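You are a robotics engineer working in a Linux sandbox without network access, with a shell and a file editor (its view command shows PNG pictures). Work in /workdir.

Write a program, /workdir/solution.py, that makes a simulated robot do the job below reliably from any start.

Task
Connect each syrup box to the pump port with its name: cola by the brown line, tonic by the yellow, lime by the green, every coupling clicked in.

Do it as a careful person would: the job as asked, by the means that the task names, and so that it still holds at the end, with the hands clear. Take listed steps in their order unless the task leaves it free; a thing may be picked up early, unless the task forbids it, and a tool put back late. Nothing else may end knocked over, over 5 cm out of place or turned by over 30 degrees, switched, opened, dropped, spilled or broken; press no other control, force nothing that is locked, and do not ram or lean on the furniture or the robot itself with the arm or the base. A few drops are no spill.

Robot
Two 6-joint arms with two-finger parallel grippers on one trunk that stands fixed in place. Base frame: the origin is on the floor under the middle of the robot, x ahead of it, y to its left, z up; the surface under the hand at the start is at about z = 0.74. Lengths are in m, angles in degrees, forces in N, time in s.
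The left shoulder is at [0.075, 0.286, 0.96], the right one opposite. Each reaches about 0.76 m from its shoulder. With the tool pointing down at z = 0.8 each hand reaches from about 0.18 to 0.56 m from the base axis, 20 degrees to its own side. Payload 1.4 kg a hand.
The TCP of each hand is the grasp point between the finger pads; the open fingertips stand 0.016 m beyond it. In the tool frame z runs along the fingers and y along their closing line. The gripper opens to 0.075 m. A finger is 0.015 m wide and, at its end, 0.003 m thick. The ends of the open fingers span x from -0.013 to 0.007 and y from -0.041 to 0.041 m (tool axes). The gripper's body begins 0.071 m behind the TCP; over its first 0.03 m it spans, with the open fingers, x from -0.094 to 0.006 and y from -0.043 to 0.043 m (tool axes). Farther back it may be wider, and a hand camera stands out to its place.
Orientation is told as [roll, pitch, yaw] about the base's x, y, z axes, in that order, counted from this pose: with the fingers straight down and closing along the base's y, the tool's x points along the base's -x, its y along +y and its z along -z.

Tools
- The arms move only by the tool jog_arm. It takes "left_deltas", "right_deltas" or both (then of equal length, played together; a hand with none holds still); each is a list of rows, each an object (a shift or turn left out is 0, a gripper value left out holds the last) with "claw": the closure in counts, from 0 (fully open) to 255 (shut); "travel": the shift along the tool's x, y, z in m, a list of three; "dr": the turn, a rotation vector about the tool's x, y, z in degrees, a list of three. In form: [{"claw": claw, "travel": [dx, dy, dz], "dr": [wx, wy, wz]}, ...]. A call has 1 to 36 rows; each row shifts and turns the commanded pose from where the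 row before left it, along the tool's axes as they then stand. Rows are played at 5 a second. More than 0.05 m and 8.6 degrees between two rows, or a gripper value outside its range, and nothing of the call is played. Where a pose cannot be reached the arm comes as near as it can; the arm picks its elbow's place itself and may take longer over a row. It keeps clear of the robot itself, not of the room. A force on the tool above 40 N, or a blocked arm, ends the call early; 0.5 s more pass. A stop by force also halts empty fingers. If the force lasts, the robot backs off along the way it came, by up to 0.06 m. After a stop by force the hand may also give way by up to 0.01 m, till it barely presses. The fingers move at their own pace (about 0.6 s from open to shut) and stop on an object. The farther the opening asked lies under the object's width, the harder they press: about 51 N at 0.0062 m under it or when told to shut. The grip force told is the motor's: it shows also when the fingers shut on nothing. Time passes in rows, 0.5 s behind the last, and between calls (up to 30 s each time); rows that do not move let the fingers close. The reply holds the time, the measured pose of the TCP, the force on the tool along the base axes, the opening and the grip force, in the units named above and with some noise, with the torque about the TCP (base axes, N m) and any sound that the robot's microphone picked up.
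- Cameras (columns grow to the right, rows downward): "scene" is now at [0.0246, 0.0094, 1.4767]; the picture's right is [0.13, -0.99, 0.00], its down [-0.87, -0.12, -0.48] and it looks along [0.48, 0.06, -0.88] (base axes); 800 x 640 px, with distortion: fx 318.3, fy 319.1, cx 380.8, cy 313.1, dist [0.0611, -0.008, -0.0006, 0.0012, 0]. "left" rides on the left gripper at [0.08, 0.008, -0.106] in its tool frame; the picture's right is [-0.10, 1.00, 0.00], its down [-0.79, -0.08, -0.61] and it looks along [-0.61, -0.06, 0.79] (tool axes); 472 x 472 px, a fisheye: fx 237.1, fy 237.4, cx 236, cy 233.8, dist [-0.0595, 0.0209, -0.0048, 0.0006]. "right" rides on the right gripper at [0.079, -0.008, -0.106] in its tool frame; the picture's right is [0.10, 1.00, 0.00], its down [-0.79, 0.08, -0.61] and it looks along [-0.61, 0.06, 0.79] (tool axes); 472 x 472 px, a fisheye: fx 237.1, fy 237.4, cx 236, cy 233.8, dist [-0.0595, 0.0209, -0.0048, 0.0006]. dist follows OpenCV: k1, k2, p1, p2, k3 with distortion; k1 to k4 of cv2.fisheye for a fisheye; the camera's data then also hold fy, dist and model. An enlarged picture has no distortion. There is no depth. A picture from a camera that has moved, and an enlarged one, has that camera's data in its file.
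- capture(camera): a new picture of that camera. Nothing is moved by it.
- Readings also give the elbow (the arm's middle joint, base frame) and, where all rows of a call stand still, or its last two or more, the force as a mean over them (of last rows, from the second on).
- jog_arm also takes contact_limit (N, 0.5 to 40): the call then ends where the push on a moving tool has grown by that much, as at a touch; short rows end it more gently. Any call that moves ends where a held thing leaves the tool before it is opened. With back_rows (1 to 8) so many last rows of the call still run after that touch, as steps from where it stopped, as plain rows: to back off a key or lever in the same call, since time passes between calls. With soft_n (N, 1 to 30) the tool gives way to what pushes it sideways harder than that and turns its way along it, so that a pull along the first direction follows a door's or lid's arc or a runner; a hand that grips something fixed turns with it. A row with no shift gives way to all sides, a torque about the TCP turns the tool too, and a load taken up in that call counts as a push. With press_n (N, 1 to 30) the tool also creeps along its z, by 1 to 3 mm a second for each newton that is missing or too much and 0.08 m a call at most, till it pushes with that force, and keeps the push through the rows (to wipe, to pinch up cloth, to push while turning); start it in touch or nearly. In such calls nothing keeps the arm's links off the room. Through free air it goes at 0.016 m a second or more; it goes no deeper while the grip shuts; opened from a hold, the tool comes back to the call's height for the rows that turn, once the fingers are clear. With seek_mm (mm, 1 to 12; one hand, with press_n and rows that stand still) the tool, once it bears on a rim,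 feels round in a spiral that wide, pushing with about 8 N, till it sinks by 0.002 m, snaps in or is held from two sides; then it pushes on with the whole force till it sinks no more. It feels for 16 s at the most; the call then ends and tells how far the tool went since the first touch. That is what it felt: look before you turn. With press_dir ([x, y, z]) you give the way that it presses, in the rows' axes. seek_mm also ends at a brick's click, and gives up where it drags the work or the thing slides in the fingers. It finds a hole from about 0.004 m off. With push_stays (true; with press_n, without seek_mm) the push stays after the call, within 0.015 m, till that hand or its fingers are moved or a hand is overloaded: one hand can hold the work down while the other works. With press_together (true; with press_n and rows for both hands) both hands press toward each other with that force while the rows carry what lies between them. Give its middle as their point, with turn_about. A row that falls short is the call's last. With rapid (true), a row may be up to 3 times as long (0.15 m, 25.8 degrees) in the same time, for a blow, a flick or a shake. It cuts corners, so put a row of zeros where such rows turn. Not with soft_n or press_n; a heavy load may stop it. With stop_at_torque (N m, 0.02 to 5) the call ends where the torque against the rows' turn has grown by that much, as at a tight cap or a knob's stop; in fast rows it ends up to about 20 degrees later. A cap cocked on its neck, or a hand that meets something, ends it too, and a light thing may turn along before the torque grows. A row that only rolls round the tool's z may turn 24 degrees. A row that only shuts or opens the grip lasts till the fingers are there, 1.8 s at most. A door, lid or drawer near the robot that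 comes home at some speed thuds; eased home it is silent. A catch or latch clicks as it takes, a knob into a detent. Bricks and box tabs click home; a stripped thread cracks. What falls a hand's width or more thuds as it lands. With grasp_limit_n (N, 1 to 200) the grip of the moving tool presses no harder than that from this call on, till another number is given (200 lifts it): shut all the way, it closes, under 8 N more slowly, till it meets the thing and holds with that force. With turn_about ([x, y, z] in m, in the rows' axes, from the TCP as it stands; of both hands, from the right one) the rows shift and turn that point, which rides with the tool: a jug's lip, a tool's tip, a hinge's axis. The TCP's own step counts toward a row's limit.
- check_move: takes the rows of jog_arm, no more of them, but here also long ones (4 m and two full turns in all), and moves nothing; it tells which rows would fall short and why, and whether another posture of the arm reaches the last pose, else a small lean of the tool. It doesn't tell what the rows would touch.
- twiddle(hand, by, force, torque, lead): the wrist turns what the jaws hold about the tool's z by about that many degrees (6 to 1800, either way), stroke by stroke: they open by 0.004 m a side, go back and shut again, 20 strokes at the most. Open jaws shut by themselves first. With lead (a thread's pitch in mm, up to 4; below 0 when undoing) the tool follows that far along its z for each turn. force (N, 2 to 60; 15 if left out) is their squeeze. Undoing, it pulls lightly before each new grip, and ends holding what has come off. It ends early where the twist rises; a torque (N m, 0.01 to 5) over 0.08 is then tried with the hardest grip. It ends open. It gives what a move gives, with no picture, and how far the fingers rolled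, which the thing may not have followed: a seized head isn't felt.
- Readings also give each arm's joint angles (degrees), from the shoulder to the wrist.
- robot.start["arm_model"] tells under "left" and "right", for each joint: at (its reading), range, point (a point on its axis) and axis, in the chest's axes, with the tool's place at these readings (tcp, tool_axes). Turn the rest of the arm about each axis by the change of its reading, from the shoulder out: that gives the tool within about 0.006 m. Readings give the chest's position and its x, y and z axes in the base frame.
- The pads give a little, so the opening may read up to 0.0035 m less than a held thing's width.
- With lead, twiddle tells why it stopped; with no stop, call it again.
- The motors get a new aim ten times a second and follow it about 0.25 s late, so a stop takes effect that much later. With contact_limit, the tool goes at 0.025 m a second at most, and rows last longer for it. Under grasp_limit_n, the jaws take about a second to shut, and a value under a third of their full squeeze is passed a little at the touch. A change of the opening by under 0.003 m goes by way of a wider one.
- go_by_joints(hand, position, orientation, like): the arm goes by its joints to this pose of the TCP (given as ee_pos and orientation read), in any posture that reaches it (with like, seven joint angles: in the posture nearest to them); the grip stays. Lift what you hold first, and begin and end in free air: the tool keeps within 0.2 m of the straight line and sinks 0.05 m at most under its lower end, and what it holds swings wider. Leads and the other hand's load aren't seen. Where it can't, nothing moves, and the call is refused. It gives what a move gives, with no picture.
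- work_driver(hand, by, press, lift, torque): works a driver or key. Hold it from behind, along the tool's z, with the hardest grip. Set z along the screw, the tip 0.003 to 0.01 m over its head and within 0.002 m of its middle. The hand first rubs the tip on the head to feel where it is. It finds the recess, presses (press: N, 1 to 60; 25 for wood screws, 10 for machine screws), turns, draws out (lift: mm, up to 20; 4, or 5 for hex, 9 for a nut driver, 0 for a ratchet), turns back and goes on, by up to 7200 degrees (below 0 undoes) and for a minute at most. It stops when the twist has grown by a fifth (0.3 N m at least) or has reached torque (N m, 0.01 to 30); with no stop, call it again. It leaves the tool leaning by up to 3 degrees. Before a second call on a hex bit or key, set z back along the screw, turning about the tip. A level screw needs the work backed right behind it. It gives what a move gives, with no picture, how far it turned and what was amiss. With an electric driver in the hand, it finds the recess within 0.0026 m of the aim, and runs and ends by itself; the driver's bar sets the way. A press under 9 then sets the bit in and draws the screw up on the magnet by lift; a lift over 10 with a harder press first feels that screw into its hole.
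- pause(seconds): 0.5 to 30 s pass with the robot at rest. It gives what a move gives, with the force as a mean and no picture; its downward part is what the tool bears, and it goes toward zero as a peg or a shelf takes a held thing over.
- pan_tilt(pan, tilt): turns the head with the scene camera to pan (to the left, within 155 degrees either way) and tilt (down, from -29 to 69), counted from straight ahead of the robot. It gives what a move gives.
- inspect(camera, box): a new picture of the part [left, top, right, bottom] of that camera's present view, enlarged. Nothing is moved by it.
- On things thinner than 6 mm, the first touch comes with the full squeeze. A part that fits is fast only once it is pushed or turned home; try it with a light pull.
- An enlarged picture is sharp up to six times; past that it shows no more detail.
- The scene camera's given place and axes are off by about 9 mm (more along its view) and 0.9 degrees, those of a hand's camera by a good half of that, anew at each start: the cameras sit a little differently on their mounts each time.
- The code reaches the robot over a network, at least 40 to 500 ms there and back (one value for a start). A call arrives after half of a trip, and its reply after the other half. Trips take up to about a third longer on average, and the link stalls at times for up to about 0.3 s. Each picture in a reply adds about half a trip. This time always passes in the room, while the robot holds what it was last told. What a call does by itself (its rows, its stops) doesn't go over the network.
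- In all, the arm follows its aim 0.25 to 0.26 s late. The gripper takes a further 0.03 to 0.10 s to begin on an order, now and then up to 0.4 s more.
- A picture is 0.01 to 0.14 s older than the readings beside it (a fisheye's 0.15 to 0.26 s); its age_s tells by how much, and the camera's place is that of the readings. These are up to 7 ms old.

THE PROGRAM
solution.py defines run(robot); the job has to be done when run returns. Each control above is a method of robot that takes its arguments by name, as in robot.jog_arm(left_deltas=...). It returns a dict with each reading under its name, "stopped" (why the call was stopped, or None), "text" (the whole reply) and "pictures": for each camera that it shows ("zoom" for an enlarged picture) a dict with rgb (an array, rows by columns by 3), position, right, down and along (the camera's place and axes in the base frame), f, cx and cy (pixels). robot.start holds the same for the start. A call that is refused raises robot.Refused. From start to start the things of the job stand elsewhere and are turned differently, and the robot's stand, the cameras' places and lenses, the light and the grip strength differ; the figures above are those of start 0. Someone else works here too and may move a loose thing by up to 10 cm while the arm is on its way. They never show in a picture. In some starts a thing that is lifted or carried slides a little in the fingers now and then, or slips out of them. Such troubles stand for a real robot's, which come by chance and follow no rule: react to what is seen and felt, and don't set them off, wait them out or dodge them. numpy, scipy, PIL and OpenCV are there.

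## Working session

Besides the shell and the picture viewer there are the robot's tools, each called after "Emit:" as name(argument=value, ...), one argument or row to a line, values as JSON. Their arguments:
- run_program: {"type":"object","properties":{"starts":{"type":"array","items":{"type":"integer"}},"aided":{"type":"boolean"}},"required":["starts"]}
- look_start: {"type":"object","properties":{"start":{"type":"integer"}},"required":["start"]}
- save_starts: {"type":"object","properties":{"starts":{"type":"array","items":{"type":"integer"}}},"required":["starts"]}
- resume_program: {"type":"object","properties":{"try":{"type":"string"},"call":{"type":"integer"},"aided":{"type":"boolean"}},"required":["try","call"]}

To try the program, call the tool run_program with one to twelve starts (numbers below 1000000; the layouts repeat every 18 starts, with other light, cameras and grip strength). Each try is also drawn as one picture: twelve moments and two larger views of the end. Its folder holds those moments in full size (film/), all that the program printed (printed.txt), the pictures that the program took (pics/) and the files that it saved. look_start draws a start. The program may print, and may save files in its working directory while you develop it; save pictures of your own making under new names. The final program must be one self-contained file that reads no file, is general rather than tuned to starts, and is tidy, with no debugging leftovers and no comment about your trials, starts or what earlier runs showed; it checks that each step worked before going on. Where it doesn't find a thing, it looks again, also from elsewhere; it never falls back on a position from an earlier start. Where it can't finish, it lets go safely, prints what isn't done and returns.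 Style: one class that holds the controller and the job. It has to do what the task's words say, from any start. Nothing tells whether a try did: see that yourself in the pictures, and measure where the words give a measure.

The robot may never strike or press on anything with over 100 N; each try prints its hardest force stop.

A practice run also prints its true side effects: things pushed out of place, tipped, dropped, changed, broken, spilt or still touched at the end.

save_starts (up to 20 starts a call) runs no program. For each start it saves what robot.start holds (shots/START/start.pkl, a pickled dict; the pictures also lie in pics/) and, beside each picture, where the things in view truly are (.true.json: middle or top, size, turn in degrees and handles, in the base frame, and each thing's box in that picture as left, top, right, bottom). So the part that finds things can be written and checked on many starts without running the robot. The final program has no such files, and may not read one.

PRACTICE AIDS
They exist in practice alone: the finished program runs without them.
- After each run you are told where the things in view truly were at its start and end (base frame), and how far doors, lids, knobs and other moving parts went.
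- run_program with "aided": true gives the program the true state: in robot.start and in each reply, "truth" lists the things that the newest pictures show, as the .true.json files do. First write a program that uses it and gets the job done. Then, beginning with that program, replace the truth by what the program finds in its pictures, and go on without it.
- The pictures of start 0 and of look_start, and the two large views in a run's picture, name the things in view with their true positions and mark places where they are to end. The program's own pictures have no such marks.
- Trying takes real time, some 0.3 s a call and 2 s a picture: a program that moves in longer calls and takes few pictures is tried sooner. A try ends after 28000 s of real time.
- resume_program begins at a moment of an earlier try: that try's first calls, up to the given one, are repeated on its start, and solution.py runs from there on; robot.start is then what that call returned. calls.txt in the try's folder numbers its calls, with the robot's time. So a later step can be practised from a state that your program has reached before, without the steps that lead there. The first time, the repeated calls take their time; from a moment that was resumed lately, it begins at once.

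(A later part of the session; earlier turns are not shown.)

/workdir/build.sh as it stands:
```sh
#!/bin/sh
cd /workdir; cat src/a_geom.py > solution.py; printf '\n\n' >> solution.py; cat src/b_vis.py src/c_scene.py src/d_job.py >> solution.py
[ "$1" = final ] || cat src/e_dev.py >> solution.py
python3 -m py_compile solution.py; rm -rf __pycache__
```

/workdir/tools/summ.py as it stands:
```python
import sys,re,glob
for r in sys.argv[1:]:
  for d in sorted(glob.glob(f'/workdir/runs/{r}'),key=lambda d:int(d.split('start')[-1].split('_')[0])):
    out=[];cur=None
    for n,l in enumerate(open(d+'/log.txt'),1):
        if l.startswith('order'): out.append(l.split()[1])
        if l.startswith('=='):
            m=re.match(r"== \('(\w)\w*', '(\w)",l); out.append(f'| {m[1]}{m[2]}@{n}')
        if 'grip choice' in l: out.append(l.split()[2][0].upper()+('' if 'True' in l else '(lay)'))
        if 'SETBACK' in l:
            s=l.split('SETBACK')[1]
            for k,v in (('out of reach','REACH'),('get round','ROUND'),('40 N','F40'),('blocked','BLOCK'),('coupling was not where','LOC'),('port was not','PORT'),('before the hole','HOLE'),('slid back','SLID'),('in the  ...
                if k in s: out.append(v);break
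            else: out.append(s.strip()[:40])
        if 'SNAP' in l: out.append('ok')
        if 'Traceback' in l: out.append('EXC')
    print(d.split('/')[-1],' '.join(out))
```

Emit:
run_program(
  starts=[202,203,204,206,208,210,211,213,207,209],
)

```text
start 202: the program ran to its end; ended at 342 s after 218 calls; force stops 0; side effects: none; picture: runs/025_start202/film.png
truly, at the start (base frame, m): green line middle [0.486, 0.04, 0.744]; green coupling middle [0.497, 0.306, 0.749], turned 175.0 degrees; green coupling middle [0.474, -0.225, 0.749], turned 174.0 degrees; brown line middle [0.435, 0.0, 0.744]; brown coupling middle [0.435, 0.266, 0.749], turned 178.0 degrees; brown coupling middle [0.435, -0.266, 0.749], turned 177.0 degrees; yellow line middle [0.371, 0.005, 0.744]; yellow coupling middle [0.397, 0.27, 0.749], turned 171.0 degrees; yellow coupling middle [0.346, -0.26, 0.749], turned 172.0 degrees; syrup pump unit middle [0.616, -0.171, 0.794], turned -89.0 degrees; teal takeaway box left front ear middle [0.357, 0.423, 0.741], turned to 0.0 degrees (shut 90.0, open 0.0); teal takeaway box inner wall middle [0.455, 0.379, 0.741], turned to 0.0 degrees (shut 90.0, open 0.0); lime syrup box middle [0.621, 0.05, 0.786], turned -90.0 degrees; tonic syrup box middle [0.621, 0.155, 0.786], turned -90.0 degrees; small green bottle middle [0.315, -0.615, 0.802], turned -14.0 degrees; teal takeaway box wall top middle [0.455, 0.401, 0.741], turned to 0.0 degrees (shut 90.0, open 0.0)
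truly, at the end (base frame, m): green line middle [0.409, -0.029, 0.761]; green coupling middle [0.527, 0.05, 0.782], turned -85.0 degrees; green coupling middle [0.527, -0.17, 0.782], turned -146.0 degrees; brown line middle [0.424, 0.069, 0.759]; brown coupling middle [0.527, 0.259, 0.782], turned -73.0 degrees; brown coupling middle [0.526, -0.09, 0.782], turned -163.0 degrees; yellow line middle [0.431, -0.048, 0.763]; yellow coupling middle [0.527, 0.154, 0.782], turned -54.0 degrees; yellow coupling middle [0.527, -0.249, 0.782], turned -114.0 degrees; teal takeaway box left front ear middle [0.357, 0.423, 0.741], turned to 0.0 degrees (shut 90.0, open 0.0); teal takeaway box left side middle [0.357, 0.528, 0.741], turned to 0.0 degrees (shut 90.0, open 0.0); small green bottle middle [0.315, -0.615, 0.802], turned -14.0 degrees; small purple bottle middle [0.4, -0.615, 0.802], turned 5.0 degrees; teal takeaway box front wall middle [0.455, 0.424, 0.741], turned to -0.0 degrees (shut 90.0, open 0.0); teal takeaway box wall top middle [0.455, 0.401, 0.741], turned to 0.0 degrees (shut 90.0, open 0.0); teal takeaway box left back ear middle [0.357, 0.631, 0.741], turned to 0.0 degrees (shut 90.0, open 0.0)
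truly, parts that move: teal takeaway box left front ear turns from 90 (shut) to 0 (open) degrees: 0 at the start, 0 to 0 on the way, 0 at the end; teal takeaway box inner wall turns from 90 (shut) to 0 (open) degrees: 0 at the start, 0 to 0 on the way, 0 at the end; teal takeaway box wall top turns from 90 (shut) to 0 (open) degrees: 0 at the start, 0 to 0 on the way, 0 at the end; teal takeaway box left side turns from 90 (shut) to 0 (open) degrees: 0 at the start, 0 to 0 on the way, 0 at the end; teal takeaway box front wall turns from 90 (shut) to 0 (open) degrees: -0 at the start, -0 to -0 on the way, -0 at the end; teal takeaway box left back ear turns from 90 (shut) to 0 (open) degrees: 0 at the start, 0 to 0 on the way, 0 at the end; teal takeaway box right front ear turns from 90 (shut) to 0 (open) degrees: 0 at the start, 0 to 0 on the way, 0 at the end
All three lines are connected and every coupling has clicked in.
attempts 6 plugged 6 t 341.2

start 203: the program ran to its end; ended at 375 s after 228 calls; force stops 0; side effects: none; picture: runs/025_start203/film.png
truly, at the start (base frame, m): green line middle [0.423, 0.046, 0.744]; green coupling middle [0.425, 0.312, 0.749], turned 177.0 degrees; green coupling middle [0.42, -0.22, 0.749], turned 176.0 degrees; brown line middle [0.375, 0.055, 0.744]; brown coupling middle [0.374, 0.321, 0.749], turned 177.0 degrees; brown coupling middle [0.376, -0.211, 0.749], turned 177.0 degrees; yellow line middle [0.282, 0.031, 0.744]; yellow coupling middle [0.304, 0.296, 0.749], turned 172.0 degrees; yellow coupling middle [0.259, -0.234, 0.749], turned 173.0 degrees; small green bottle middle [0.265, -0.565, 0.802], turned -14.0 degrees; small purple bottle middle [0.35, -0.565, 0.802],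 turned 5.0 degrees; small blue bottle middle [0.265, -0.675, 0.802], turned -7.0 degrees; small orange bottle middle [0.35, -0.675, 0.802], turned 9.0 degrees; lime syrup box middle [0.571, 0.1, 0.786], turned -90.0 degrees; tonic syrup box middle [0.571, 0.205, 0.786], turned -90.0 degrees; cola syrup box middle [0.566, 0.311, 0.786], turned -90.0 degrees
truly, at the end (base frame, m): green line middle [0.357, 0.025, 0.76]; green coupling middle [0.476, 0.1, 0.782], turned 90.0 degrees; green coupling middle [0.477, -0.117, 0.782], turned -164.0 degrees; brown line middle [0.371, 0.121, 0.759]; brown coupling middle [0.477, 0.311, 0.782], turned 92.0 degrees; brown coupling middle [0.476, -0.037, 0.782], turned 133.0 degrees; yellow line middle [0.383, 0.001, 0.773]; yellow coupling middle [0.476, 0.204, 0.782], turned 98.0 degrees; yellow coupling middle [0.476, -0.196, 0.782], turned 36.0 degrees; small green bottle middle [0.265, -0.565, 0.802], turned -14.0 degrees; teal takeaway box left front ear middle [0.307, 0.473, 0.741], turned to 0.0 degrees (shut 90.0, open 0.0); small purple bottle middle [0.35, -0.565, 0.802], turned 5.0 degrees; teal takeaway box left side middle [0.307, 0.578, 0.741], turned to 0.0 degrees (shut 90.0, open 0.0); teal takeaway box wall top middle [0.405, 0.451, 0.741], turned to 0.0 degrees (shut 90.0, open 0.0); teal takeaway box front wall middle [0.405, 0.474, 0.741], turned to -0.0 degrees (shut 90.0, open 0.0); teal takeaway box inner wall middle [0.405, 0.429, 0.741], turned to 0.0 degrees (shut 90.0, open 0.0)
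truly, parts that move: teal takeaway box left front ear turns from 90 (shut) to 0 (open) degrees: 0 at the start, 0 to 0 on the way, 0 at the end; teal takeaway box left side turns from 90 (shut) to 0 (open) degrees: 0 at the start, 0 to 0 on the way, 0 at the end; teal takeaway box wall top turns from 90 (shut) to 0 (open) degrees: 0 at the start, 0 to 0 on the way, 0 at the end; teal takeaway box inner wall turns from 90 (shut) to 0 (open) degrees: 0 at the start, 0 to 0 on the way, 0 at the end; teal takeaway box front wall turns from 90 (shut) to 0 (open) degrees: -0 at the start, -0 to -0 on the way, -0 at the end; teal takeaway box right front ear turns from 90 (shut) to 0 (open) degrees: 0 at the start, 0 to 0 on the way, 0 at the end; teal takeaway box left back ear turns from 90 (shut) to 0 (open) degrees: 0 at the start, 0 to 0 on the way, 0 at the end
All three lines are connected and every coupling has clicked in.
attempts 6 plugged 6 t 373.3

start 204: the program ran to its end; ended at 418 s after 228 calls; force stops 0; side effects: none; picture: runs/025_start204/film.png
truly, at the start (base frame, m): green line middle [0.428, 0.033, 0.744]; green coupling middle [0.434, 0.299, 0.749], turned 176.0 degrees; green coupling middle [0.421, -0.233, 0.749], turned 176.0 degrees; brown line middle [0.378, 0.033, 0.744]; brown coupling middle [0.375, 0.299, 0.749], turned 178.0 degrees; brown coupling middle [0.382, -0.233, 0.749], turned 178.0 degrees; yellow line middle [0.288, 0.031, 0.744]; yellow coupling middle [0.292, 0.296, 0.749], turned 176.0 degrees; yellow coupling middle [0.284, -0.236, 0.749], turned 176.0 degrees; lime syrup box middle [0.571, 0.1, 0.786], turned -90.0 degrees; tonic syrup box middle [0.571, 0.205, 0.786], turned -90.0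 degrees; syrup pump unit middle [0.562, -0.125, 0.794], turned -90.0 degrees; cola syrup box middle [0.571, 0.31, 0.786], turned -90.0 degrees; teal takeaway box inner wall middle [0.405, 0.429, 0.741], turned to 0.0 degrees (shut 90.0, open 0.0); teal takeaway box wall top middle [0.405, 0.451, 0.741], turned to 0.0 degrees (shut 90.0, open 0.0); teal takeaway box left front ear middle [0.307, 0.473, 0.741], turned to 0.0 degrees (shut 90.0, open 0.0)
truly, at the end (base frame, m): green line middle [0.36, 0.016, 0.763]; green coupling middle [0.477, 0.1, 0.782], turned -123.0 degrees; green coupling middle [0.477, -0.126, 0.782], turned -169.0 degrees; brown line middle [0.377, 0.116, 0.76]; brown coupling middle [0.477, 0.309, 0.782], turned -87.0 degrees; brown coupling middle [0.477, -0.046, 0.782], turned 111.0 degrees; yellow line middle [0.384, -0.001, 0.763]; yellow coupling middle [0.477, 0.204, 0.782], turned -71.0 degrees; yellow coupling middle [0.476, -0.205, 0.782], turned -152.0 degrees; small green bottle middle [0.265, -0.565, 0.802], turned -14.0 degrees; teal takeaway box left front ear middle [0.307, 0.473, 0.741], turned to 0.0 degrees (shut 90.0, open 0.0); small purple bottle middle [0.35, -0.565, 0.802], turned 5.0 degrees; teal takeaway box left side middle [0.307, 0.578, 0.741], turned to 0.0 degrees (shut 90.0, open 0.0); teal takeaway box wall top middle [0.405, 0.451, 0.741], turned to 0.0 degrees (shut 90.0, open 0.0); teal takeaway box inner wall middle [0.405, 0.429, 0.741], turned to 0.0 degrees (shut 90.0, open 0.0); teal takeaway box front wall middle [0.405, 0.474, 0.741], turned to -0.0 degrees (shut 90.0, open 0.0)
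truly, parts that move: teal takeaway box inner wall turns from 90 (shut) to 0 (open) degrees: 0 at the start, 0 to 0 on the way, 0 at the end; teal takeaway box wall top turns from 90 (shut) to 0 (open) degrees: 0 at the start, 0 to 0 on the way, 0 at the end; teal takeaway box left front ear turns from 90 (shut) to 0 (open) degrees: 0 at the start, 0 to 0 on the way, 0 at the end; teal takeaway box left side turns from 90 (shut) to 0 (open) degrees: 0 at the start, 0 to 0 on the way, 0 at the end; teal takeaway box front wall turns from 90 (shut) to 0 (open) degrees: -0 at the start, -0 to -0 on the way, -0 at the end; teal takeaway box left back ear turns from 90 (shut) to 0 (open) degrees: 0 at the start, 0 to 0 on the way, 0 at the end; teal takeaway box right front ear turns from 90 (shut) to 0 (open) degrees: 0 at the start, 0 to 0 on the way, 0 at the end
All three lines are connected and every coupling has clicked in.
attempts 6 plugged 6 t 415.9

start 206: the program ran to its end; ended at 390 s after 209 calls; force stops 0; side effects: none; picture: runs/025_start206/film.png
truly, at the start (base frame, m): green line middle [0.478, 0.03, 0.744]; green coupling middle [0.48, 0.296, 0.749], turned 177.0 degrees; green coupling middle [0.476, -0.236, 0.749], turned 176.0 degrees; brown line middle [0.431, 0.074, 0.744]; brown coupling middle [0.438, 0.34, 0.749], turned 176.0 degrees; brown coupling middle [0.424, -0.192, 0.749], turned 175.0 degrees; yellow line middle [0.366, 0.039, 0.744]; yellow coupling middle [0.391, 0.304, 0.749], turned 171.0 degrees; yellow coupling middle [0.34, -0.226, 0.749], turned 172.0 degrees; small green bottle middle [0.315, -0.565, 0.802], turned -14.0 degrees; small purple bottle middle [0.4, -0.565, 0.802], turned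 5.0 degrees; small blue bottle middle [0.315, -0.675, 0.802], turned -7.0 degrees; small orange bottle middle [0.4, -0.675, 0.802], turned 9.0 degrees; lime syrup box middle [0.621, 0.1, 0.786], turned -90.0 degrees; tonic syrup box middle [0.621, 0.205, 0.786], turned -90.0 degrees; teal takeaway box inner wall middle [0.455, 0.429, 0.741], turned to 0.0 degrees (shut 90.0, open 0.0)
truly, at the end (base frame, m): green line middle [0.411, 0.01, 0.762]; green coupling middle [0.527, 0.1, 0.782], turned -88.0 degrees; green coupling middle [0.526, -0.136, 0.782], turned -118.0 degrees; brown line middle [0.431, 0.112, 0.76]; brown coupling middle [0.527, 0.31, 0.782], turned -66.0 degrees; brown coupling middle [0.526, -0.057, 0.782], turned -110.0 degrees; yellow line middle [0.437, -0.006, 0.764]; yellow coupling middle [0.527, 0.204, 0.782], turned -64.0 degrees; yellow coupling middle [0.525, -0.215, 0.782], turned -100.0 degrees; small green bottle middle [0.315, -0.565, 0.802], turned -14.0 degrees; teal takeaway box left front ear middle [0.357, 0.473, 0.741], turned to 0.0 degrees (shut 90.0, open 0.0); small purple bottle middle [0.4, -0.565, 0.802], turned 5.0 degrees; teal takeaway box left side middle [0.357, 0.578, 0.741], turned to 0.0 degrees (shut 90.0, open 0.0); teal takeaway box wall top middle [0.455, 0.451, 0.741], turned to 0.0 degrees (shut 90.0, open 0.0); teal takeaway box front wall middle [0.455, 0.474, 0.741], turned to -0.0 degrees (shut 90.0, open 0.0); teal takeaway box inner wall middle [0.455, 0.429, 0.741], turned to 0.0 degrees (shut 90.0, open 0.0)
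truly, parts that move: teal takeaway box inner wall turns from 90 (shut) to 0 (open) degrees: 0 at the start, 0 to 0 on the way, 0 at the end; teal takeaway box left front ear turns from 90 (shut) to 0 (open) degrees: 0 at the start, 0 to 0 on the way, 0 at the end; teal takeaway box left side turns from 90 (shut) to 0 (open) degrees: 0 at the start, 0 to 0 on the way, 0 at the end; teal takeaway box wall top turns from 90 (shut) to 0 (open) degrees: 0 at the start, 0 to 0 on the way, 0 at the end; teal takeaway box front wall turns from 90 (shut) to 0 (open) degrees: -0 at the start, -0 to -0 on the way, -0 at the end; teal takeaway box left back ear turns from 90 (shut) to 0 (open) degrees: 0 at the start, 0 to 0 on the way, 0 at the end; teal takeaway box right front ear turns from 90 (shut) to 0 (open) degrees: 0 at the start, 0 to 0 on the way, 0 at the end
All three lines are connected and every coupling has clicked in.
attempts 6 plugged 6 t 388.3

start 208: the program ran to its end; ended at 412 s after 214 calls; force stops 0; side effects: none; picture: runs/025_start208/film.png
truly, at the start (base frame, m): green line middle [0.472, 0.043, 0.744]; green coupling middle [0.473, 0.309, 0.749], turned 177.0 degrees; green coupling middle [0.471, -0.223, 0.749], turned 177.0 degrees; brown line middle [0.435, 0.05, 0.744]; brown coupling middle [0.435, 0.316, 0.749], turned 178.0 degrees; brown coupling middle [0.435, -0.216, 0.749], turned 177.0 degrees; yellow line middle [0.363, 0.071, 0.744]; yellow coupling middle [0.33, 0.334, 0.749], turned -176.0 degrees; yellow coupling middle [0.396, -0.194, 0.749], turned -175.0 degrees; syrup pump unit middle [0.608, -0.112, 0.794], turned -97.0 degrees; lime syrup box middle [0.621, 0.1, 0.786], turned -90.0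 degrees; tonic syrup box middle [0.621, 0.205, 0.786], turned -90.0 degrees
truly, at the end (base frame, m): green line middle [0.41, 0.022, 0.762]; green coupling middle [0.527, 0.1, 0.782], turned 180.0 degrees; green coupling middle [0.527, -0.121, 0.782], turned -130.0 degrees; brown line middle [0.423, 0.122, 0.76]; brown coupling middle [0.527, 0.31, 0.782], turned -103.0 degrees; brown coupling middle [0.527, -0.041, 0.782], turned -116.0 degrees; yellow line middle [0.431, 0.002, 0.763]; yellow coupling middle [0.527, 0.204, 0.782], turned -59.0 degrees; yellow coupling middle [0.526, -0.199, 0.782], turned -101.0 degrees; small green bottle middle [0.315, -0.565, 0.802], turned -14.0 degrees; teal takeaway box left front ear middle [0.357, 0.473, 0.741], turned to 0.0 degrees (shut 90.0, open 0.0); small purple bottle middle [0.4, -0.565, 0.802], turned 5.0 degrees; teal takeaway box left side middle [0.357, 0.578, 0.741], turned to 0.0 degrees (shut 90.0, open 0.0); teal takeaway box wall top middle [0.455, 0.451, 0.741], turned to 0.0 degrees (shut 90.0, open 0.0); teal takeaway box front wall middle [0.455, 0.474, 0.741], turned to -0.0 degrees (shut 90.0, open 0.0); teal takeaway box inner wall middle [0.455, 0.429, 0.741], turned to 0.0 degrees (shut 90.0, open 0.0)
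truly, parts that move: teal takeaway box left front ear turns from 90 (shut) to 0 (open) degrees: 0 at the start, 0 to 0 on the way, 0 at the end; teal takeaway box left side turns from 90 (shut) to 0 (open) degrees: 0 at the start, 0 to 0 on the way, 0 at the end; teal takeaway box wall top turns from 90 (shut) to 0 (open) degrees: 0 at the start, 0 to 0 on the way, 0 at the end; teal takeaway box front wall turns from 90 (shut) to 0 (open) degrees: -0 at the start, -0 to -0 on the way, -0 at the end; teal takeaway box inner wall turns from 90 (shut) to 0 (open) degrees: 0 at the start, 0 to 0 on the way, 0 at the end; teal takeaway box left back ear turns from 90 (shut) to 0 (open) degrees: 0 at the start, 0 to 0 on the way, 0 at the end; teal takeaway box right front ear turns from 90 (shut) to 0 (open) degrees: 0 at the start, 0 to 0 on the way, 0 at the end
All three lines are connected and every coupling has clicked in.
attempts 6 plugged 6 t 410.5

start 210: the program ran to its end; ended at 430 s after 221 calls; force stops 0; side effects: none; picture: runs/025_start210/film.png
truly, at the start (base frame, m): green line middle [0.43, 0.049, 0.744]; green coupling middle [0.436, 0.315, 0.749], turned 176.0 degrees; green coupling middle [0.424, -0.217, 0.749], turned 176.0 degrees; brown line middle [0.385, 0.05, 0.744]; brown coupling middle [0.385, 0.316, 0.749], turned 178.0 degrees; brown coupling middle [0.385, -0.216, 0.749], turned 177.0 degrees; yellow line middle [0.323, 0.079, 0.744]; yellow coupling middle [0.332, 0.345, 0.749], turned 175.0 degrees; yellow coupling middle [0.314, -0.187, 0.749], turned 175.0 degrees; small green bottle middle [0.265, -0.565, 0.802], turned -14.0 degrees; small purple bottle middle [0.35, -0.565, 0.802],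 turned 5.0 degrees; small blue bottle middle [0.265, -0.675, 0.802], turned -7.0 degrees; small orange bottle middle [0.35, -0.675, 0.802], turned 9.0 degrees; lime syrup box middle [0.571, 0.1, 0.786], turned -90.0 degrees; tonic syrup box middle [0.571, 0.205, 0.786], turned -90.0 degrees; bitters stand middle [0.565, -0.605, 0.76], turned 0.0 degrees
truly, at the end (base frame, m): green line middle [0.354, 0.038, 0.762]; green coupling middle [0.477, 0.1, 0.782], turned -112.0 degrees; green coupling middle [0.464, -0.109, 0.782], turned -151.0 degrees; brown line middle [0.363, 0.136, 0.759]; brown coupling middle [0.477, 0.31, 0.782], turned -113.0 degrees; brown coupling middle [0.473, -0.029, 0.782], turned -154.0 degrees; yellow line middle [0.367, 0.012, 0.762]; yellow coupling middle [0.477, 0.204, 0.782], turned -58.0 degrees; yellow coupling middle [0.455, -0.188, 0.782], turned 177.0 degrees; small green bottle middle [0.265, -0.565, 0.802], turned -14.0 degrees; teal takeaway box left front ear middle [0.307, 0.473, 0.741], turned to 0.0 degrees (shut 90.0, open 0.0); small purple bottle middle [0.35, -0.565, 0.802], turned 5.0 degrees; teal takeaway box left side middle [0.307, 0.578, 0.741], turned to 0.0 degrees (shut 90.0, open 0.0); teal takeaway box wall top middle [0.405, 0.451, 0.741], turned to 0.0 degrees (shut 90.0, open 0.0); teal takeaway box front wall middle [0.405, 0.474, 0.741], turned to -0.0 degrees (shut 90.0, open 0.0); teal takeaway box inner wall middle [0.405, 0.429, 0.741], turned to 0.0 degrees (shut 90.0, open 0.0)
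truly, parts that move: teal takeaway box left front ear turns from 90 (shut) to 0 (open) degrees: 0 at the start, 0 to 0 on the way, 0 at the end; teal takeaway box left side turns from 90 (shut) to 0 (open) degrees: 0 at the start, 0 to 0 on the way, 0 at the end; teal takeaway box wall top turns from 90 (shut) to 0 (open) degrees: 0 at the start, 0 to 0 on the way, 0 at the end; teal takeaway box inner wall turns from 90 (shut) to 0 (open) degrees: 0 at the start, 0 to 0 on the way, 0 at the end; teal takeaway box front wall turns from 90 (shut) to 0 (open) degrees: -0 at the start, -0 to -0 on the way, -0 at the end; teal takeaway box right front ear turns from 90 (shut) to 0 (open) degrees: 0 at the start, 0 to 0 on the way, 0 at the end
All three lines are connected and every coupling has clicked in.
attempts 6 plugged 6 t 428.2

start 211: the program ran to its end; ended at 412 s after 242 calls; force stops 0; side effects: none; picture: runs/025_start211/film.png
truly, at the start (base frame, m): green line middle [0.478, 0.012, 0.744]; green coupling middle [0.488, 0.278, 0.749], turned 175.0 degrees; green coupling middle [0.469, -0.254, 0.749], turned 175.0 degrees; brown line middle [0.427, 0.014, 0.744]; brown coupling middle [0.432, 0.28, 0.749], turned 176.0 degrees; brown coupling middle [0.423, -0.252, 0.749], turned 176.0 degrees; yellow line middle [0.359, 0.005, 0.744]; yellow coupling middle [0.373, 0.27, 0.749], turned 174.0 degrees; yellow coupling middle [0.345, -0.261, 0.749], turned 174.0 degrees; small green bottle middle [0.315, -0.615, 0.802], turned -14.0 degrees; small purple bottle middle [0.4, -0.615, 0.802], turned 5.0 degrees; small blue bottle middle [0.315, -0.725, 0.802], turned -7.0 degrees; small orange bottle middle [0.4, -0.725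, 0.802], turned 9.0 degrees; lime syrup box middle [0.621, 0.05, 0.786], turned -90.0 degrees; tonic syrup box middle [0.621, 0.155, 0.786], turned -90.0 degrees; teal takeaway box inner wall middle [0.455, 0.379, 0.741], turned to 0.0 degrees (shut 90.0, open 0.0)
truly, at the end (base frame, m): green line middle [0.41, -0.033, 0.761]; green coupling middle [0.527, 0.05, 0.782], turned -62.0 degrees; green coupling middle [0.527, -0.171, 0.782], turned 178.0 degrees; brown line middle [0.424, 0.07, 0.759]; brown coupling middle [0.527, 0.26, 0.782], turned -18.0 degrees; brown coupling middle [0.526, -0.091, 0.782], turned -121.0 degrees; yellow line middle [0.431, -0.048, 0.763]; yellow coupling middle [0.527, 0.154, 0.782], turned -56.0 degrees; yellow coupling middle [0.526, -0.249, 0.782], turned -97.0 degrees; teal takeaway box left front ear middle [0.357, 0.423, 0.741], turned to 0.0 degrees (shut 90.0, open 0.0); teal takeaway box left side middle [0.357, 0.528, 0.741], turned to 0.0 degrees (shut 90.0, open 0.0); small green bottle middle [0.315, -0.615, 0.802], turned -14.0 degrees; small purple bottle middle [0.4, -0.615, 0.802], turned 5.0 degrees; teal takeaway box left back ear middle [0.357, 0.631, 0.741], turned to 0.0 degrees (shut 90.0, open 0.0); teal takeaway box front wall middle [0.455, 0.424, 0.741], turned to -0.0 degrees (shut 90.0, open 0.0); teal takeaway box wall top middle [0.455, 0.401, 0.741], turned to 0.0 degrees (shut 90.0, open 0.0)
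truly, parts that move: teal takeaway box inner wall turns from 90 (shut) to 0 (open) degrees: 0 at the start, 0 to 0 on the way, 0 at the end; teal takeaway box left front ear turns from 90 (shut) to 0 (open) degrees: 0 at the start, 0 to 0 on the way, 0 at the end; teal takeaway box left side turns from 90 (shut) to 0 (open) degrees: 0 at the start, 0 to 0 on the way, 0 at the end; teal takeaway box front wall turns from 90 (shut) to 0 (open) degrees: -0 at the start, -0 to -0 on the way, -0 at the end; teal takeaway box left back ear turns from 90 (shut) to 0 (open) degrees: 0 at the start, 0 to 0 on the way, 0 at the end; teal takeaway box wall top turns from 90 (shut) to 0 (open) degrees: 0 at the start, 0 to 0 on the way, 0 at the end; teal takeaway box right front ear turns from 90 (shut) to 0 (open) degrees: 0 at the start, 0 to 0 on the way, 0 at the end
All three lines are connected and every coupling has clicked in.
attempts 7 plugged 6 t 410.8

start 213: the program ran to its end; ended at 342 s after 220 calls; force stops 0; side effects: none; picture: runs/025_start213/film.png
truly, at the start (base frame, m): green line middle [0.429, 0.083, 0.744]; green coupling middle [0.422, 0.349, 0.749], turned 179.0 degrees; green coupling middle [0.436, -0.183, 0.749], turned 178.0 degrees; brown line middle [0.382, 0.119, 0.744]; brown coupling middle [0.374, 0.384, 0.749], turned 179.0 degrees; brown coupling middle [0.391, -0.147, 0.749], turned 179.0 degrees; yellow line middle [0.312, 0.122, 0.744]; yellow coupling middle [0.278, 0.385, 0.749], turned -176.0 degrees; yellow coupling middle [0.347, -0.143, 0.749], turned -175.0 degrees; syrup pump unit middle [0.556, -0.051, 0.794], turned -90.0 degrees; lime syrup box middle [0.571, 0.15, 0.786], turned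 -90.0 degrees; tonic syrup box middle [0.571, 0.255, 0.786], turned -90.0 degrees; cola syrup box middle [0.571, 0.36, 0.786], turned -90.0 degrees; small purple bottle middle [0.35, -0.515, 0.802], turned 5.0 degrees; small green bottle middle [0.265, -0.515, 0.802], turned -14.0 degrees; teal takeaway box inner wall middle [0.405, 0.479, 0.741], turned to 0.0 degrees (shut 90.0, open 0.0)
truly, at the end (base frame, m): green line middle [0.358, 0.081, 0.761]; green coupling middle [0.477, 0.15, 0.782], turned -84.0 degrees; green coupling middle [0.477, -0.054, 0.782], turned -136.0 degrees; brown line middle [0.368, 0.179, 0.759]; brown coupling middle [0.477, 0.36, 0.782], turned -63.0 degrees; brown coupling middle [0.476, 0.026, 0.782], turned -108.0 degrees; yellow line middle [0.376, 0.061, 0.762]; yellow coupling middle [0.477, 0.254, 0.782], turned -26.0 degrees; yellow coupling middle [0.476, -0.133, 0.782], turned -145.0 degrees; small green bottle middle [0.265, -0.515, 0.802], turned -14.0 degrees; small purple bottle middle [0.35, -0.515, 0.802], turned 5.0 degrees; teal takeaway box left front ear middle [0.307, 0.523, 0.741], turned to 0.0 degrees (shut 90.0, open 0.0); teal takeaway box inner wall middle [0.405, 0.479, 0.741], turned to 0.0 degrees (shut 90.0, open 0.0); teal takeaway box wall top middle [0.405, 0.501, 0.741], turned to 0.0 degrees (shut 90.0, open 0.0); teal takeaway box front wall middle [0.405, 0.524, 0.741], turned to -0.0 degrees (shut 90.0, open 0.0); small blue bottle middle [0.265, -0.625, 0.802], turned -7.0 degrees
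truly, parts that move: teal takeaway box inner wall turns from 90 (shut) to 0 (open) degrees: 0 at the start, 0 to 0 on the way, 0 at the end; teal takeaway box left front ear turns from 90 (shut) to 0 (open) degrees: 0 at the start, 0 to 0 on the way, 0 at the end; teal takeaway box wall top turns from 90 (shut) to 0 (open) degrees: 0 at the start, 0 to 0 on the way, 0 at the end; teal takeaway box front wall turns from 90 (shut) to 0 (open) degrees: -0 at the start, -0 to -0 on the way, -0 at the end; teal takeaway box left side turns from 90 (shut) to 0 (open) degrees: 0 at the start, 0 to 0 on the way, 0 at the end; teal takeaway box right front ear turns from 90 (shut) to 0 (open) degrees: 0 at the start, 0 to 0 on the way, 0 at the end
All three lines are connected and every coupling has clicked in.
attempts 6 plugged 6 t 341.5

start 207: the program ran to its end; ended at 462 s after 285 calls; force stops 2, the hardest at 40 N; side effects: none; picture: runs/025_start207/film.png
truly, at the start (base frame, m): green line middle [0.447, 0.146, 0.744]; green coupling middle [0.453, 0.412, 0.749], turned 176.0 degrees; green coupling middle [0.441, -0.12, 0.749], turned 176.0 degrees; brown line middle [0.387, 0.18, 0.744]; brown coupling middle [0.375, 0.446, 0.749], turned 180.0 degrees; brown coupling middle [0.4, -0.086, 0.749], turned 180.0 degrees; yellow line middle [0.339, 0.169, 0.744]; yellow coupling middle [0.336, 0.435, 0.749], turned 177.0 degrees; yellow coupling middle [0.341, -0.097, 0.749], turned 178.0 degrees; teal takeaway box left front ear middle [0.307, 0.573, 0.741], turned to 0.0 degrees (shut 90.0, open 0.0); teal takeaway box inner wall middle [0.405, 0.529, 0.741], turned to 0.0 degrees (shut 90.0, open 0.0); teal takeaway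 box wall top middle [0.405, 0.551, 0.741], turned to 0.0 degrees (shut 90.0, open 0.0); teal takeaway box front wall middle [0.405, 0.574, 0.741], turned to -0.0 degrees (shut 90.0, open 0.0); teal takeaway box left side middle [0.307, 0.678, 0.741], turned to 0.0 degrees (shut 90.0, open 0.0); teal takeaway box middle [0.405, 0.678, 0.741], turned 0.0 degrees; syrup pump unit middle [0.554, -0.003, 0.794], turned -92.0 degrees
truly, at the end (base frame, m): green line middle [0.346, 0.111, 0.761]; green coupling middle [0.477, 0.2, 0.782], turned -64.0 degrees; green coupling middle [0.477, -0.007, 0.782], turned -103.0 degrees; brown line middle [0.362, 0.237, 0.768]; brown coupling middle [0.477, 0.41, 0.782], turned 84.0 degrees; brown coupling middle [0.477, 0.073, 0.782], turned -177.0 degrees; yellow line middle [0.38, 0.107, 0.773]; yellow coupling middle [0.477, 0.305, 0.782], turned 65.0 degrees; yellow coupling middle [0.476, -0.086, 0.782], turned 98.0 degrees; small green bottle middle [0.265, -0.465, 0.802], turned -14.0 degrees; small purple bottle middle [0.35, -0.465, 0.802], turned 5.0 degrees; small blue bottle middle [0.265, -0.575, 0.802], turned -7.0 degrees; small orange bottle middle [0.35, -0.575, 0.802], turned 9.0 degrees; teal takeaway box left front ear middle [0.307, 0.573, 0.741], turned to -0.0 degrees (shut 90.0, open 0.0); teal takeaway box inner wall middle [0.405, 0.529, 0.741], turned to 0.0 degrees (shut 90.0, open 0.0); teal takeaway box wall top middle [0.405, 0.551, 0.741], turned to 0.0 degrees (shut 90.0, open 0.0)
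truly, parts that move: teal takeaway box left front ear turns from 90 (shut) to 0 (open) degrees: 0 at the start, 0 to 0 on the way, -0 at the end; teal takeaway box inner wall turns from 90 (shut) to 0 (open) degrees: 0 at the start, 0 to 0 on the way, 0 at the end; teal takeaway box wall top turns from 90 (shut) to 0 (open) degrees: 0 at the start, 0 to 0 on the way, 0 at the end; teal takeaway box front wall turns from 90 (shut) to 0 (open) degrees: -0 at the start, -0 to -0 on the way, -0 at the end; teal takeaway box left side turns from 90 (shut) to 0 (open) degrees: 0 at the start, 0 to 0 on the way, 0 at the end; teal takeaway box right front ear turns from 90 (shut) to 0 (open) degrees: 0 at the start, 0 to 0 on the way, -0 at the end
LIME box: stopped in row 16 (left hand): the force on the tool passed its limit at 40 N (the readings are from after the stop); the commanded pose is now the measured one
TONIC box: the fingers did not hold the coupling squarely
TONIC box: stopped in row 1 (left hand): the force on the tool passed its limit at 40 N (the readings are from after the stop); the commanded pose is now the measured one
All three lines are connected and every coupling has clicked in.
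attempts 9 plugged 6 t 461.1

start 209: the program ran to its end; ended at 419 s after 233 calls; force stops 0; side effects: none; picture: runs/025_start209/film.png
truly, at the start (base frame, m): green line middle [0.497, 0.038, 0.744]; green coupling middle [0.513, 0.304, 0.749], turned 174.0 degrees; green coupling middle [0.482, -0.227, 0.749], turned 174.0 degrees; brown line middle [0.445, 0.013, 0.744]; brown coupling middle [0.447, 0.28, 0.749], turned 177.0 degrees; brown coupling middle [0.444, -0.252, 0.749], turned 176.0 degrees; yellow line middle [0.357, 0.026, 0.744]; yellow coupling middle [0.381, 0.291, 0.749], turned 172.0 degrees; yellow coupling middle [0.332, -0.239, 0.749], turned 172.0 degrees; syrup pump unit middle [0.603, -0.179, 0.794], turned -96.0 degrees; lime syrup box middle [0.621, 0.05, 0.786], turned -90.0 degrees; tonic syrup box middle [0.621, 0.155, 0.786], turned -90.0 degrees
truly, at the end (base frame, m): green line middle [0.397, -0.053, 0.76]; green coupling middle [0.527, 0.05, 0.782], turned -110.0 degrees; green coupling middle [0.524, -0.184, 0.782], turned 173.0 degrees; brown line middle [0.419, 0.075, 0.771]; brown coupling middle [0.527, 0.26, 0.782], turned -106.0 degrees; brown coupling middle [0.526, -0.104, 0.782], turned 179.0 degrees; yellow line middle [0.439, -0.057, 0.776]; yellow coupling middle [0.527, 0.154, 0.782], turned -83.0 degrees; yellow coupling middle [0.522, -0.263, 0.782], turned 63.0 degrees; teal takeaway box left front ear middle [0.357, 0.423, 0.741], turned to 0.0 degrees (shut 90.0, open 0.0); teal takeaway box left side middle [0.357, 0.528, 0.741], turned to 0.0 degrees (shut 90.0, open 0.0); small green bottle middle [0.315, -0.615, 0.802], turned -14.0 degrees; small purple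 bottle middle [0.4, -0.615, 0.802], turned 5.0 degrees; teal takeaway box front wall middle [0.455, 0.424, 0.741], turned to -0.0 degrees (shut 90.0, open 0.0); teal takeaway box wall top middle [0.455, 0.401, 0.741], turned to 0.0 degrees (shut 90.0, open 0.0); teal takeaway box left back ear middle [0.357, 0.631, 0.741], turned to 0.0 degrees (shut 90.0, open 0.0)
truly, parts that move: teal takeaway box left front ear turns from 90 (shut) to 0 (open) degrees: 0 at the start, 0 to 0 on the way, 0 at the end; teal takeaway box left side turns from 90 (shut) to 0 (open) degrees: 0 at the start, 0 to 0 on the way, 0 at the end; teal takeaway box front wall turns from 90 (shut) to 0 (open) degrees: -0 at the start, -0 to -0 on the way, -0 at the end; teal takeaway box wall top turns from 90 (shut) to 0 (open) degrees: 0 at the start, 0 to 0 on the way, 0 at the end; teal takeaway box inner wall turns from 90 (shut) to 0 (open) degrees: 0 at the start, 0 to 0 on the way, 0 at the end; teal takeaway box left back ear turns from 90 (shut) to 0 (open) degrees: 0 at the start, 0 to 0 on the way, 0 at the end; teal takeaway box right front ear turns from 90 (shut) to 0 (open) degrees: 0 at the start, 0 to 0 on the way, 0 at the end
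All three lines are connected and every coupling has clicked in.
attempts 7 plugged 6 t 417.4
```

```bash
cd /workdir && rm -rf src_025 && cp -r src src_025 && ./build.sh final && cp solution.py solution_025.py && python3 tools/summ.py '025_*' 2>&1 | tail -80; ls runs/025_start207 runs/025_start207/film
```

```text
025_start202 | pC@3 R ok | pL@45 R ok | bL@82 L ok | bT@125 L ok | pT@162 R ok | bC@199 L ok
025_start203 | pC@3 R ok | pL@41 R ok | bL@80 L ok | bT@124 L ok | pT@172 R ok | bC@209 L ok
025_start204 | pC@3 R ok | pL@71 R ok | bL@108 L ok | bT@146 L ok | pT@183 R ok | bC@225 L ok
025_start206 | pC@3 R ok | pL@41 R ok | bL@78 L ok | bT@116 L ok | pT@153 R ok | bC@190 L ok
025_start207 | pC@3 L ok | pL@46 R ok | bL@89 L(lay) F40 | bL@110 L ok | bT@152 L SQUARE | bT@167 L F40 | bT@183 L ok | pT@230 L ok | bC@267 L ok
025_start208 | pC@3 R ok | pL@41 R ok | bL@78 L ok | bT@118 L ok | pT@155 R ok | bC@197 L ok
025_start209 | pC@3 R ok | pL@41 R ok | bL@80 L(lay) | bL@97 L ok | bT@136 L ok | pT@173 R ok | bC@210 L ok
025_start210 | pC@3 R ok | pL@41 R ok | bL@86 L ok | bT@128 L ok | pT@165 R ok | bC@207 L ok
025_start211 | pC@3 R ok | pL@43 R ok | bL@87 L(lay) | bL@108 L ok | bT@145 L ok | pT@182 R ok | bC@221 L ok
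025_start213 | pC@3 R ok | pL@46 R ok | bL@88 L ok | bT@126 L ok | pT@166 R ok | bC@211 L ok
runs/025_start207:
calls.txt
film
film.png
log.txt
pics
printed.txt
rec.pkl
solution.py

runs/025_start207/film:
00_0s.png
01_17s.png
02_48s.png
03_70s.png
04_96s.png
05_124s.png
06_151s.png
07_195s.png
08_244s.png
09_305s.png
10_379s.png
11_462s.png
```

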